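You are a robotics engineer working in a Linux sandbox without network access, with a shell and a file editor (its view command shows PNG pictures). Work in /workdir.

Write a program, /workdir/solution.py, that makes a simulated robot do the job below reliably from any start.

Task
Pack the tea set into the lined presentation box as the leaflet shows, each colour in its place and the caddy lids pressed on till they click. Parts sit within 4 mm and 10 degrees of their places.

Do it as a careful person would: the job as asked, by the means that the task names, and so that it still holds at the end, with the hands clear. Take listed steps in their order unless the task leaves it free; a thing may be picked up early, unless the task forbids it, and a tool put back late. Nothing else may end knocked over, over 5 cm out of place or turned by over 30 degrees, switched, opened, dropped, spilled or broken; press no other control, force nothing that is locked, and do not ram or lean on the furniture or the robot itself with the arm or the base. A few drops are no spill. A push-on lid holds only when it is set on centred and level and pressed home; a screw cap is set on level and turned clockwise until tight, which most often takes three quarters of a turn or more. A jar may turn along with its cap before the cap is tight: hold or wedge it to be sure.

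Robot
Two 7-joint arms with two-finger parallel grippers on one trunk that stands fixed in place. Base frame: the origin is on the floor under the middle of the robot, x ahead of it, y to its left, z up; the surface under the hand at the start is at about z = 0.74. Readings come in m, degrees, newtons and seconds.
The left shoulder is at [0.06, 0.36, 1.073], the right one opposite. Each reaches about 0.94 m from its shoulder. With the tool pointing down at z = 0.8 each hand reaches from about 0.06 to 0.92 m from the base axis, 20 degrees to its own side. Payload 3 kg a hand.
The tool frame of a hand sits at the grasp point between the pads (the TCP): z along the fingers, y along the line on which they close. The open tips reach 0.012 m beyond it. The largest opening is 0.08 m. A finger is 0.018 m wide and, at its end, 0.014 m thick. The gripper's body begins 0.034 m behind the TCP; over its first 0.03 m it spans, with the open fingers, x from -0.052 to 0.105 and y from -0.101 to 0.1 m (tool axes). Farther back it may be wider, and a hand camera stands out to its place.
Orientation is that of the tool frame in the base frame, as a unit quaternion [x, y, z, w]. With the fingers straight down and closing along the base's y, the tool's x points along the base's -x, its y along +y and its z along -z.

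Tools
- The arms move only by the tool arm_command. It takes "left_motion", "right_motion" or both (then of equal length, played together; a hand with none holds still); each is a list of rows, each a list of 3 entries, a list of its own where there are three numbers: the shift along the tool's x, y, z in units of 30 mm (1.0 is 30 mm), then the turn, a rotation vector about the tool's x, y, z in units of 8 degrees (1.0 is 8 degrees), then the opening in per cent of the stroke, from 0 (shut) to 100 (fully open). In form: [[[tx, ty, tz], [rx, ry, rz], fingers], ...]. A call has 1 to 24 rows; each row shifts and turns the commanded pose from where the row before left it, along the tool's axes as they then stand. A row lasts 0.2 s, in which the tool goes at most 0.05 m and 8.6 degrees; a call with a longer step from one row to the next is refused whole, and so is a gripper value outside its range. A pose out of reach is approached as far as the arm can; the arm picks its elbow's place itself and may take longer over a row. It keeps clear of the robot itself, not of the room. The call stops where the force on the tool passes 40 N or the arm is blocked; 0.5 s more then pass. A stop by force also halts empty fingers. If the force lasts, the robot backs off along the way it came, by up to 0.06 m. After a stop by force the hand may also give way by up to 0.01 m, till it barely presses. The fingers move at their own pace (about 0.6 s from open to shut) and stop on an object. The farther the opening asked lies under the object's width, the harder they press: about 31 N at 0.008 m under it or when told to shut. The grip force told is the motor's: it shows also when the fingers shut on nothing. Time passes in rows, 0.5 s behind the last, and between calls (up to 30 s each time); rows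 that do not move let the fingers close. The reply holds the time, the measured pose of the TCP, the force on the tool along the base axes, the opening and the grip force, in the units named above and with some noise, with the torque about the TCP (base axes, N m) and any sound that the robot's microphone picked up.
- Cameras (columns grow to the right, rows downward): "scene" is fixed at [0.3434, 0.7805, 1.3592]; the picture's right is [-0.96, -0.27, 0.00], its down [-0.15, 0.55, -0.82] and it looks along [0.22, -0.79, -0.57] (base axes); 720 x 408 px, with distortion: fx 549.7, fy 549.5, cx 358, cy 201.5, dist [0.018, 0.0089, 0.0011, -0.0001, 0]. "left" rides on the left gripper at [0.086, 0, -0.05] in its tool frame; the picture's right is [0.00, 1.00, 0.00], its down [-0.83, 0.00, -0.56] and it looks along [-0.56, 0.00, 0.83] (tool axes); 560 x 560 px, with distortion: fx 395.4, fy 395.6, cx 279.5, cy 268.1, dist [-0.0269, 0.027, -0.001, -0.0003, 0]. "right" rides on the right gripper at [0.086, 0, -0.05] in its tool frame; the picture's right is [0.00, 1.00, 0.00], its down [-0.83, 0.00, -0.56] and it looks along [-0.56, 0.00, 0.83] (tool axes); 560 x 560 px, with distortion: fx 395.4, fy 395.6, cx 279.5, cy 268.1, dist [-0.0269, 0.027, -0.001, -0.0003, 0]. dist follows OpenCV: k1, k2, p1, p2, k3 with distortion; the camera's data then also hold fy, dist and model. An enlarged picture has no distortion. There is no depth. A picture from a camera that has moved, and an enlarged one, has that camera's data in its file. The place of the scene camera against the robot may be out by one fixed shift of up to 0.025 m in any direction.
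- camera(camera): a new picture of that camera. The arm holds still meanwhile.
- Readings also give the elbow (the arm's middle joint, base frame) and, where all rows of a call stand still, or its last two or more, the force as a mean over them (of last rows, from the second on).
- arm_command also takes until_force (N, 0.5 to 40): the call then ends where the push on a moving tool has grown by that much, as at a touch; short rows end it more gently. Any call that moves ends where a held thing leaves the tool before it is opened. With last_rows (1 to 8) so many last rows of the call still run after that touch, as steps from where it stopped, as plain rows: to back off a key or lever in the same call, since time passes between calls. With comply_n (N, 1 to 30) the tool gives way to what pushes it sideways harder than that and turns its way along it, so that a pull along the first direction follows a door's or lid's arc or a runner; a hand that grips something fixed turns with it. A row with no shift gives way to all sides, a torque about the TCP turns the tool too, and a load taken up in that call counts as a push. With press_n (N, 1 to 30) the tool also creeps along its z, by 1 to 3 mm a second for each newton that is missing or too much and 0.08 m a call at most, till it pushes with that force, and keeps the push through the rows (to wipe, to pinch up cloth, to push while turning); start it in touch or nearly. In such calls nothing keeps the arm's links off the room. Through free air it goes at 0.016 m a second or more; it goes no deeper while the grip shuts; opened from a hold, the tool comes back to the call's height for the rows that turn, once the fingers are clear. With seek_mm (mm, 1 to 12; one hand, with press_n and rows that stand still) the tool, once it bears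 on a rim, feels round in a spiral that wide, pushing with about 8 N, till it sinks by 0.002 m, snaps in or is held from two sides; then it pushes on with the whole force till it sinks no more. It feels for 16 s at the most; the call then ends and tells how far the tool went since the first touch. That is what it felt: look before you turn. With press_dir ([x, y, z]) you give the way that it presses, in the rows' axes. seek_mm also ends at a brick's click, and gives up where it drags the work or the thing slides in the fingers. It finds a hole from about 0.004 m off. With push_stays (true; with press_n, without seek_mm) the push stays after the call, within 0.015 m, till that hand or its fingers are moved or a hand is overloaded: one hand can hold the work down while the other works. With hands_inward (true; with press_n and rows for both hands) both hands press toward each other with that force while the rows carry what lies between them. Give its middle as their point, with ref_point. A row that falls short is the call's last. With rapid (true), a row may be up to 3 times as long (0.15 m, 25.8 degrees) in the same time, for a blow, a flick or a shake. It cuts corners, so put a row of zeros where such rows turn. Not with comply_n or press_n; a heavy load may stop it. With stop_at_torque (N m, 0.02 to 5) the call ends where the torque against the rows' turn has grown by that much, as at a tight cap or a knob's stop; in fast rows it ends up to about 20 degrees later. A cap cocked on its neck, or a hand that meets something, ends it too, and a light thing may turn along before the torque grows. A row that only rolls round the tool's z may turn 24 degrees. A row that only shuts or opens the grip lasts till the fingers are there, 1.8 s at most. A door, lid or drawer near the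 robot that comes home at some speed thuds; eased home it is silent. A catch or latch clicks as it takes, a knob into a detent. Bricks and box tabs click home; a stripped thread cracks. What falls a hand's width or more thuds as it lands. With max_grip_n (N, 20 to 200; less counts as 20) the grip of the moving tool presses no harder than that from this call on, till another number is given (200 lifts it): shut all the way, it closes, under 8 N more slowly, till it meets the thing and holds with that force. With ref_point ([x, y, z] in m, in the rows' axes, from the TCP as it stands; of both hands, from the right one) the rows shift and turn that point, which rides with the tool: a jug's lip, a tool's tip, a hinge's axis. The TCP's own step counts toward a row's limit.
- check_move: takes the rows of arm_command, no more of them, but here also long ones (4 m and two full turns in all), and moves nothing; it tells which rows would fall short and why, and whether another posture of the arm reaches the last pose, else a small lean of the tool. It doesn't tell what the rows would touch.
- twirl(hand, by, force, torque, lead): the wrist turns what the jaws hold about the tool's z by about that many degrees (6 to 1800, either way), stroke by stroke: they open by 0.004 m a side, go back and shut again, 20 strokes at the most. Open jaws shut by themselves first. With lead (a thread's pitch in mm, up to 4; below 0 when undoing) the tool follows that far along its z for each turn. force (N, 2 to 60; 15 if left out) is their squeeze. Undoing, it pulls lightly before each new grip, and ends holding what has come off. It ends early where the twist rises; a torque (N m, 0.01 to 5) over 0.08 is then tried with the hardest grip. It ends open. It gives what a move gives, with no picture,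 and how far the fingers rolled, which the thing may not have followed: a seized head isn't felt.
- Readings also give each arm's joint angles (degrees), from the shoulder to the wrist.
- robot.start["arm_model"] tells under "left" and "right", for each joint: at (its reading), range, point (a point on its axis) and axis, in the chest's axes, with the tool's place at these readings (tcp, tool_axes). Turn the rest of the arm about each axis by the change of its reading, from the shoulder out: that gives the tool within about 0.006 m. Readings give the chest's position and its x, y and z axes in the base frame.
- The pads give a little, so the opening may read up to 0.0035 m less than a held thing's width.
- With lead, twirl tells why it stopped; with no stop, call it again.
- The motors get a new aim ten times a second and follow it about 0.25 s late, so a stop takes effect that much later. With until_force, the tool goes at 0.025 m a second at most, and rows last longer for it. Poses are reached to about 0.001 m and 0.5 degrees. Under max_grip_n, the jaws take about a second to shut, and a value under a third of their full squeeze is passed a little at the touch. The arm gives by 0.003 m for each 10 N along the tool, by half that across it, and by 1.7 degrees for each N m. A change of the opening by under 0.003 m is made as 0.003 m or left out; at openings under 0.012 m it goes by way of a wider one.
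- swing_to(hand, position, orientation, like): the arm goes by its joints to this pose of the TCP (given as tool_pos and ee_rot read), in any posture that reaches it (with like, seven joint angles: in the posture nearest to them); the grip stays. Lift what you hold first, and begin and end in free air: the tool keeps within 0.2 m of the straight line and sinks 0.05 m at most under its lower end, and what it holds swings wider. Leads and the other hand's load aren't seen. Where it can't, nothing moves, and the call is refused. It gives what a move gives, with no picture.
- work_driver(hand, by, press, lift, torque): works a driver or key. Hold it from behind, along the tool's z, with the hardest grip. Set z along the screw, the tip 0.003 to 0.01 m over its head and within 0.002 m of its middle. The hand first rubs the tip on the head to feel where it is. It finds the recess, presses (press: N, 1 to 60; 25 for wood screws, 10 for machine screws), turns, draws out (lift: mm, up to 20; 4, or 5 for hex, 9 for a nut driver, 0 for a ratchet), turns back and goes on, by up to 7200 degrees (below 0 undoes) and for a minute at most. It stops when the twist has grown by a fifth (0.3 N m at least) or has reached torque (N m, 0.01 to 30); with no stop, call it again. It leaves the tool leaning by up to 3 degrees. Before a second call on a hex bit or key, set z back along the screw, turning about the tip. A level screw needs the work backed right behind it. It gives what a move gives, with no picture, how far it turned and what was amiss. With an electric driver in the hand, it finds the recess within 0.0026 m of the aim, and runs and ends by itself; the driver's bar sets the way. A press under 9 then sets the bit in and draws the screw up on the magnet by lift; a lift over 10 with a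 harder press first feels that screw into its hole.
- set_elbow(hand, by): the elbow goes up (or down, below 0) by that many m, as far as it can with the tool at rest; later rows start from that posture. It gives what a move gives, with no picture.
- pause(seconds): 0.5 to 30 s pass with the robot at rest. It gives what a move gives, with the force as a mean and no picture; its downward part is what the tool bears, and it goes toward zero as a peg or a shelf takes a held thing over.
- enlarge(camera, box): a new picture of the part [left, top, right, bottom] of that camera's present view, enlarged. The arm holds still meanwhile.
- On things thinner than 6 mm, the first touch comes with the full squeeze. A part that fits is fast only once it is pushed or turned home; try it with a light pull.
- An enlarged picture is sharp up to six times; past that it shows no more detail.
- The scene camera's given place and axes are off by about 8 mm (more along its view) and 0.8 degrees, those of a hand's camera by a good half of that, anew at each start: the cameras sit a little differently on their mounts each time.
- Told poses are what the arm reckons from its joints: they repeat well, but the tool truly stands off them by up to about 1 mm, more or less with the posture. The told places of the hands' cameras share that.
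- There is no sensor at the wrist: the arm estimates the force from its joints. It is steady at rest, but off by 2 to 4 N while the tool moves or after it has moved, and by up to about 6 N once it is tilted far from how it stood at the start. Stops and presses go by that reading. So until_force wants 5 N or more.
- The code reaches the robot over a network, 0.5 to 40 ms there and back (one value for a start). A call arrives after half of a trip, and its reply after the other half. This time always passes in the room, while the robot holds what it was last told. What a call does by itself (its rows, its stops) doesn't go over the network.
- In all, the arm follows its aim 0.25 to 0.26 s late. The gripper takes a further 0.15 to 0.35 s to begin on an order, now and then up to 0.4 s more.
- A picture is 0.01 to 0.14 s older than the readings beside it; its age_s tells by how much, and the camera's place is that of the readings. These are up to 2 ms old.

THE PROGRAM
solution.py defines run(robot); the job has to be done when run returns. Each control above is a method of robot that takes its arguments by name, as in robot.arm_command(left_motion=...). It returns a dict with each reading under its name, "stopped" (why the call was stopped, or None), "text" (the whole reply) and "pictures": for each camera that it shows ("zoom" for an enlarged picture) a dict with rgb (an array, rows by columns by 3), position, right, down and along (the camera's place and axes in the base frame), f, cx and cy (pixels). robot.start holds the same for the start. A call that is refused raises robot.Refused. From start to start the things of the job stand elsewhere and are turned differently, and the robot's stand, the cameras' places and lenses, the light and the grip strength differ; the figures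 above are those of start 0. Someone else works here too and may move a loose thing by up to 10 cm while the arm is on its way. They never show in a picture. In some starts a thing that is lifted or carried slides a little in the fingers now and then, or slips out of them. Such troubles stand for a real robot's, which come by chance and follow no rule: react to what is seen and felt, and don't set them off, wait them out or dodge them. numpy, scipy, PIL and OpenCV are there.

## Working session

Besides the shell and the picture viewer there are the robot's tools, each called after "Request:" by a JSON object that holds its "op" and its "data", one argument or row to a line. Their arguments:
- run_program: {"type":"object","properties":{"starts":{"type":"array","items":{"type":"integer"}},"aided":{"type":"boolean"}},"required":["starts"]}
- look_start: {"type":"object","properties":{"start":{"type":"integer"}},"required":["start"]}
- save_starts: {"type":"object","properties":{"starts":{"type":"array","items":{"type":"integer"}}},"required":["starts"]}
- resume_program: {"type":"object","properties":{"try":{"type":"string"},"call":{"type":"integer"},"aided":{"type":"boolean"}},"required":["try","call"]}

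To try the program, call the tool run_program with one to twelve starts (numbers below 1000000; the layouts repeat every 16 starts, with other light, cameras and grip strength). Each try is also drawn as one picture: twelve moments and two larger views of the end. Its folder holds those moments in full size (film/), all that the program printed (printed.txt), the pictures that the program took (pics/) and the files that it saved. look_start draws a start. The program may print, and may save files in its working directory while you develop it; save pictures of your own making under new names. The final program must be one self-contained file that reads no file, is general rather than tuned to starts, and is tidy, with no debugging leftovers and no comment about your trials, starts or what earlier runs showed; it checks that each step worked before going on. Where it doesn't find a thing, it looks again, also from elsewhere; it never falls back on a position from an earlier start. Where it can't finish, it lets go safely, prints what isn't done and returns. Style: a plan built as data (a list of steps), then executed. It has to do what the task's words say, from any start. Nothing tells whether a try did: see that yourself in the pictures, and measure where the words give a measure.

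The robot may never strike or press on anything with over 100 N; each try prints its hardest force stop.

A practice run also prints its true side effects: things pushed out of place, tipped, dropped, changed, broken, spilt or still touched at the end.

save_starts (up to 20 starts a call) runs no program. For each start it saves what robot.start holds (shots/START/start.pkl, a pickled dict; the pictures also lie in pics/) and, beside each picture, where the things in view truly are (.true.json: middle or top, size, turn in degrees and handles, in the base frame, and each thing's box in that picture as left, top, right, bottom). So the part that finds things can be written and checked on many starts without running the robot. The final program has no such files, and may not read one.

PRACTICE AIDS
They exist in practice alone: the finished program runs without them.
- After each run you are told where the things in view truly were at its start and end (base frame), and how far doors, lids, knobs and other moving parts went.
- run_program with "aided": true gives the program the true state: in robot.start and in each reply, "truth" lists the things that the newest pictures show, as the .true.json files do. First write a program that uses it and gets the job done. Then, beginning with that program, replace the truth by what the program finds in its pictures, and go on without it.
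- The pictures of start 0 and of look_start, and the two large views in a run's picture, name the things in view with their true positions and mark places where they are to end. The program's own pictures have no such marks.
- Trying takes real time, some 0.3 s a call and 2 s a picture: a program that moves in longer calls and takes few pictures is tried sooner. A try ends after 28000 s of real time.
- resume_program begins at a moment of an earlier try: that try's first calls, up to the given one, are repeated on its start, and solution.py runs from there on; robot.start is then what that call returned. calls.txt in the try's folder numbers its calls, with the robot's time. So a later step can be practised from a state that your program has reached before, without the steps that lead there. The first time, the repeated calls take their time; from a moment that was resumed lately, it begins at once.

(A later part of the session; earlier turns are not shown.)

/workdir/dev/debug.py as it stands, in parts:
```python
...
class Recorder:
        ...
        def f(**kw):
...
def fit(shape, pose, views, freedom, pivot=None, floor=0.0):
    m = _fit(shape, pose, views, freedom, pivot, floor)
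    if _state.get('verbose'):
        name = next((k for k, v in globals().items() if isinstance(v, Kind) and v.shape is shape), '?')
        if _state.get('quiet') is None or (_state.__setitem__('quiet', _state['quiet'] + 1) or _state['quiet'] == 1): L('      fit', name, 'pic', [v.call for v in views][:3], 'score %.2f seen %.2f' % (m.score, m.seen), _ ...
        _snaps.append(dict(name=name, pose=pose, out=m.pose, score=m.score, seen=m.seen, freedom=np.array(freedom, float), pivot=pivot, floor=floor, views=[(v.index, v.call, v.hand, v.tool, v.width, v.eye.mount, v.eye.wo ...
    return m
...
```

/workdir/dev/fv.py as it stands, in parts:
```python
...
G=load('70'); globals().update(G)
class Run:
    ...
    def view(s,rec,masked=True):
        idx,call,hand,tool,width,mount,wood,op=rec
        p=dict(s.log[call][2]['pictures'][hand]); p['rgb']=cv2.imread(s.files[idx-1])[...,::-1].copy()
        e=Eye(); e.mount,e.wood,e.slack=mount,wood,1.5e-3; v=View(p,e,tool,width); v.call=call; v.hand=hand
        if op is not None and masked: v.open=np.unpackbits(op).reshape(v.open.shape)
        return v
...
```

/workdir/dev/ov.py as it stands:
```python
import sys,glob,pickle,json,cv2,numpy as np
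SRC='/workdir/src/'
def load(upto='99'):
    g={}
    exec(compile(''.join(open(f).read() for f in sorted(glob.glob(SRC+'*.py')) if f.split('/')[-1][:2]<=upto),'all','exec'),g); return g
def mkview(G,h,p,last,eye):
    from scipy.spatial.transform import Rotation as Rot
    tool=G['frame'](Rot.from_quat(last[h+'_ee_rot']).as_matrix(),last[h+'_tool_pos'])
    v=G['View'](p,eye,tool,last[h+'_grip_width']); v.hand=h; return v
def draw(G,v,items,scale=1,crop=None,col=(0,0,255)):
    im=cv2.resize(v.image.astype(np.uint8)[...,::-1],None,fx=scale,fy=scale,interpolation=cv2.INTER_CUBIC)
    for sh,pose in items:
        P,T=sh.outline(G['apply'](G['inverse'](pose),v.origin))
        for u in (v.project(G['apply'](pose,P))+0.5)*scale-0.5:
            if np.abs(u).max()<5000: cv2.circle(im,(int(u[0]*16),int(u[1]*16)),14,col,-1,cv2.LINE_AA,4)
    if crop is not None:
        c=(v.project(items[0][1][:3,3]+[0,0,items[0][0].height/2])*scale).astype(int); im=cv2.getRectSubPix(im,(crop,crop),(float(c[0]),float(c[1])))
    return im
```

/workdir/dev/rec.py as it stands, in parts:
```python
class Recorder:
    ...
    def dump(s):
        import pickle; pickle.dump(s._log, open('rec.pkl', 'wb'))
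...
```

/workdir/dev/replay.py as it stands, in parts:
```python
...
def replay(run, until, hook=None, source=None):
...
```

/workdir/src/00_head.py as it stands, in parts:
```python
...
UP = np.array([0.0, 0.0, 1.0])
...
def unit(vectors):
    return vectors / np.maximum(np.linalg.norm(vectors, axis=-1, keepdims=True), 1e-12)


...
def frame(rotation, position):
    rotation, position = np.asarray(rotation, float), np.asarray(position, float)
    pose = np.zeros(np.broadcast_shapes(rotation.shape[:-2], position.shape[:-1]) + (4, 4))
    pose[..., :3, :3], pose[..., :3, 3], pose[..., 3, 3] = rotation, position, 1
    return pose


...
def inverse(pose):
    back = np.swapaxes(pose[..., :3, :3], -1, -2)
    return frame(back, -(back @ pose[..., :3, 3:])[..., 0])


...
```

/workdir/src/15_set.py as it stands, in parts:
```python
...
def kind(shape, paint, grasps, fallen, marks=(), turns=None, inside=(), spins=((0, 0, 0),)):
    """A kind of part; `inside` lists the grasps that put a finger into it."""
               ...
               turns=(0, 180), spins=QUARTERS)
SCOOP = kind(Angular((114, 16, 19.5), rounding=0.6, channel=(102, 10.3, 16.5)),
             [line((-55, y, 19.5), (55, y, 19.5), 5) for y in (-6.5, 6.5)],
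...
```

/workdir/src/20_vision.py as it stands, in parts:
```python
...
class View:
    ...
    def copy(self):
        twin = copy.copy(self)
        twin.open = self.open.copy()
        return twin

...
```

```bash
cd /workdir/dev; export OMP_NUM_THREADS=1 OPENBLAS_NUM_THREADS=1; sed -i 's/Angular((114, 16, 19.5), rounding=0.6/Angular((114, 15.7, 19.8), rounding=0.45/' ../src/15_set.py; cat > s5.py <<'E'
"""hold of a part: prior from the table fit and the measured tool, held fit, and from where it ends in the box"""
from fv import *
K=sys.argv[1]; kind=G[K]; sh=kind.shape
def tool(R,n,h):
    r=R.log[n][2]; return frame(Rotation.from_quat(r[h+'_ee_rot']).as_matrix(),r[h+'_tool_pos'])
def width(R,n,h): return R.log[n][2].get(h+'_grip_width')
rows=[]
for d in sorted(sum((glob.glob('/workdir/runs/%s_start*'%b) for b in sys.argv[2:]),[])):
    R=Run(d); F=[f for f in R.fits if f['name']==K and len(f['views'])==1]
    calls=list(dict.fromkeys(f['views'][0][1] for f in F)); first={c:next(f for f in F if f['views'][0][1]==c) for c in calls}
    for a,b,c in zip(calls,calls[1:],calls[2:]):
        fa,fb,fc=first[a],first[b],first[c]
        if fa['pivot'] is not None or fb['pivot'] is None or fc['pivot'] is not None or fc['floor']==0 or c-b>6 or b-a>9 or fc['score']<.75: continue
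        h=fb['views'][0][2]; va,vb,vc=(R.view(f['views'][0]) for f in (fa,fb,fc))
        ng=next(n for n in range(a+1,b) if width(R,n,h) is not None and width(R,n,h)<va.width-.002); nr=c-2
        pa=fit(sh,fa['pose'],[va],fa['freedom'],None,fa['floor']).pose; pc=fit(sh,fc['pose'],[vc],fc['freedom'],None,fc['floor']).pose
        nominal=inverse(vb.tool)@fb['pose']; prior=inverse(tool(R,ng-1,h))@pa
        tr=tool(R,nr-1,h); ahead=unit(np.cross(tr[:3,1],UP))
        m=fit(sh,fb['pose'],[vb],fb['freedom'],fb['pivot']); h1=inverse(vb.tool)@m.pose
        pr=prior.copy(); pr[1,3]=nominal[1,3]; pr[:3,:3]=nominal[:3,:3]
        out=[]
        for k in (.25,.5):
            fr=fb['freedom'].copy(); fr[:3]*=k; m0=fit(sh,vb.tool@pr,[vb],fr,fb['pivot']); out+=[(m0.score,inverse(vb.tool)@m0.pose)]
        e=lambda H:((tr@H)[:3,3]-pc[:3,3])@ahead*1e3
        rows.append([e(nominal),e(prior),e(out[0][1]),e(out[1][1]),e(h1)])
        print(d.split('/')[-1],b,'nominal %.1f prior %.1f | tight %.1f (%.2f) half %.1f (%.2f) free %.1f (%.2f)'%(e(nominal),e(prior),e(out[0][1]),out[0][0],e(out[1][1]),out[1][0],e(h1),m.score))
rows=np.array(rows); print(len(rows),'mean',rows.mean(0).round(2),'std',rows.std(0).round(2),'median abs',np.median(np.abs(rows),0).round(2),'90%',np.percentile(np.abs(rows),90,axis=0).round(2))
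E
python3 s5.py SCOOP 032 030 029 027 023; for k in COASTER CUP CADDY TEAPOT PITCHER; do echo $k; python3 s5.py $k 032 | tail -1; done
```

```text
023_start68 458 nominal 0.7 prior -0.0 | tight 0.2 (0.91) half 0.1 (0.91) free 0.1 (0.91)
023_start69 249 nominal 1.4 prior 0.3 | tight -0.2 (0.68) half -0.3 (0.69) free -0.3 (0.69)
023_start70 313 nominal 0.6 prior -0.1 | tight -0.0 (0.85) half -0.2 (0.90) free -0.6 (0.92)
023_start73 250 nominal 0.3 prior 0.2 | tight 0.7 (0.89) half 0.6 (0.89) free 0.3 (0.90)
023_start74 392 nominal -0.3 prior -0.3 | tight -0.3 (0.76) half -0.4 (0.78) free -0.5 (0.77)
023_start75 338 nominal -0.5 prior -0.5 | tight -0.0 (0.88) half -0.0 (0.87) free -0.0 (0.87)
023_start76 278 nominal -0.2 prior -0.2 | tight -0.1 (0.88) half -0.1 (0.88) free -0.1 (0.88)
023_start77 268 nominal 0.1 prior 0.3 | tight 0.2 (0.83) half 0.2 (0.84) free -0.0 (0.84)
023_start78 321 nominal -0.2 prior -0.9 | tight -0.7 (0.73) half -0.7 (0.73) free -0.7 (0.73)
027_start10 307 nominal 0.7 prior -0.4 | tight 0.1 (0.86) half 0.1 (0.86) free 0.1 (0.86)
027_start5 417 nominal 0.1 prior -0.1 | tight -0.3 (0.82) half -0.3 (0.82) free -0.3 (0.82)
027_start6 352 nominal 1.0 prior 1.9 | tight 1.2 (0.59) half 0.4 (0.75) free 0.4 (0.75)
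027_start9 285 nominal -0.4 prior -0.2 | tight -0.2 (0.83) half -0.4 (0.84) free -0.6 (0.83)
029_start0 478 nominal 0.5 prior 0.3 | tight 0.4 (0.79) half 0.4 (0.79) free 0.4 (0.79)
029_start1 742 nominal 0.1 prior -0.4 | tight -0.2 (0.91) half -0.4 (0.92) free -0.7 (0.92)
029_start2 402 nominal -1.2 prior -1.7 | tight -1.0 (0.93) half -0.7 (0.94) free -0.6 (0.93)
029_start7 424 nominal 1.9 prior 0.2 | tight 0.4 (0.60) half -0.2 (0.79) free -0.2 (0.79)
030_start11 448 nominal -0.2 prior 0.5 | tight 0.6 (0.84) half 0.6 (0.83) free 0.6 (0.82)
030_start12 467 nominal -0.1 prior -0.3 | tight -0.6 (0.74) half -0.7 (0.85) free -0.7 (0.85)
030_start13 353 nominal -0.2 prior -0.3 | tight -0.1 (0.77) half -0.1 (0.78) free 0.6 (0.73)
030_start4 472 nominal 0.1 prior -0.2 | tight -0.1 (0.73) half -0.2 (0.74) free -0.3 (0.74)
030_start8 474 nominal 0.4 prior -0.3 | tight -0.1 (0.84) half -0.1 (0.85) free -0.2 (0.84)
032_start100 363 nominal 3.0 prior 0.3 | tight 0.2 (0.90) half 0.1 (0.90) free 0.3 (0.91)
032_start103 340 nominal 0.1 prior -0.2 | tight -0.1 (0.80) half -0.2 (0.80) free -0.2 (0.80)
032_start104 326 nominal 0.6 prior 0.4 | tight 0.5 (0.75) half 0.5 (0.75) free 0.5 (0.75)
032_start106 248 nominal 0.7 prior -0.2 | tight -0.6 (0.84) half -0.7 (0.84) free -0.7 (0.85)
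032_start107 339 nominal 0.2 prior 0.2 | tight 0.4 (0.75) half 0.3 (0.75) free 0.3 (0.76)
032_start108 306 nominal 0.5 prior 0.3 | tight 0.0 (0.78) half -0.1 (0.78) free -0.1 (0.78)
032_start110 343 nominal -2.9 prior -0.2 | tight -0.2 (0.73) half -0.3 (0.73) free -0.3 (0.73)
032_start111 348 nominal 0.0 prior -0.2 | tight -0.2 (0.66) half 0.7 (0.72) free 0.6 (0.69)
032_start96 420 nominal 0.4 prior -0.4 | tight -0.1 (0.82) half -0.2 (0.82) free -0.2 (0.81)
032_start98 271 nominal 1.0 prior 1.3 | tight 0.8 (0.83) half 0.8 (0.82) free 0.5 (0.82)
032_start99 347 nominal 0.9 prior 0.2 | tight 0.1 (0.80) half 0.1 (0.80) free 0.1 (0.80)
33 mean [ 0.28 -0.02  0.01 -0.05 -0.08] std [0.94 0.59 0.44 0.41 0.42] median abs [0.42 0.26 0.24 0.31 0.34] 90% [1.36 0.8  0.68 0.71 0.68]
COASTER
43 mean [0.26 0.33 0.06 0.02 0.09] std [0.7  0.58 0.43 0.39 0.35] median abs [0.43 0.41 0.34 0.29 0.29] 90% [1.23 1.15 0.64 0.63 0.57]
CUP
60 mean [ 0.19  0.15 -0.05 -0.23 -0.24] std [0.68 0.54 0.42 0.42 0.45] median abs [0.43 0.43 0.3  0.31 0.37] 90% [1.22 0.9  0.57 0.7  0.79]
CADDY
24 mean [0.06 0.04 0.13 0.11 0.11] std [0.56 0.4  0.24 0.25 0.25] median abs [0.45 0.22 0.17 0.16 0.15] 90% [0.85 0.6  0.42 0.4  0.41]
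TEAPOT
8 mean [-0.23 -0.22 -0.35 -0.4  -0.45] std [0.96 1.05 0.71 0.54 0.47] median abs [0.32 0.23 0.57 0.49 0.57] 90% [1.73 1.74 1.18 0.93 0.94]
PITCHER
12 mean [ 0.25  0.14 -0.11 -0.25 -0.21] std [0.34 0.23 0.27 0.27 0.54] median abs [0.33 0.18 0.22 0.33 0.37] 90% [0.56 0.4  0.46 0.51 1.06]
```

```bash
cd /workdir/dev; export OMP_NUM_THREADS=1 OPENBLAS_NUM_THREADS=1; cat > grab.py <<'E'
"""grab.py RUN...: replays runs and stores every sits_right / measure_held call (compactly) in /tmp/grab/RUN.pkl"""
from replay import *
os.makedirs('/tmp/grab',exist_ok=True)
for run in sys.argv[1:]:
    out=[]; cache={}
    def hook(G):
        S=G['Scene']; sr,mh=S.sits_right,S.measure_held
        def state(s): return dict(table=s.table,things={t.name:(t.pose,t.lost,t.held,t.base and t.base.name) for t in [s.box,s.leaflet,s.rack,*s.parts.values()]})
        def pk(v):
            im=cache.setdefault(v.call,v.image.round().astype(np.uint8))
            return dict(v.__dict__,image=im,open=np.packbits(v.open),eye=dict(v.eye.__dict__))
        def f(s,step,views):
            st=state(s); r=sr(s,step,views); out.append(('sits',step.part,st,[pk(v) for v in views],r)); return r
        def g(s,thing,view,hold):
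            r=mh(s,thing,view,hold); out.append(('held',thing.name,state(s),[pk(view)],(hold,r))); return r
        S.sits_right,S.measure_held=f,g
    replay(run,10**6,hook); pickle.dump(out,open('/tmp/grab/%s.pkl'%run,'wb')); print(run,len(out),flush=True)
E
(python3 grab.py 032_start102 032_start100 032_start103 032_start104 032_start106 032_start107 > o1.txt 2>&1 &); timeout 570 python3 grab.py 032_start108 032_start110 032_start111 032_start96 032_start98 032_start99 > o2.txt 2>&1; grep -v "^the\|^The" o1.txt o2.txt | tail -20; du -sh /tmp/grab
```

```text
o1.txt:032_start102 58
o1.txt:032_start100 59
o1.txt:032_start103 55
o1.txt:032_start104 55
o1.txt:032_start106 56
o1.txt:032_start107 57
o2.txt:032_start108 55
o2.txt:032_start110 55
o2.txt:032_start111 55
o2.txt:032_start96 65
o2.txt:032_start98 57
o2.txt:032_start99 57
533M	/tmp/grab
```

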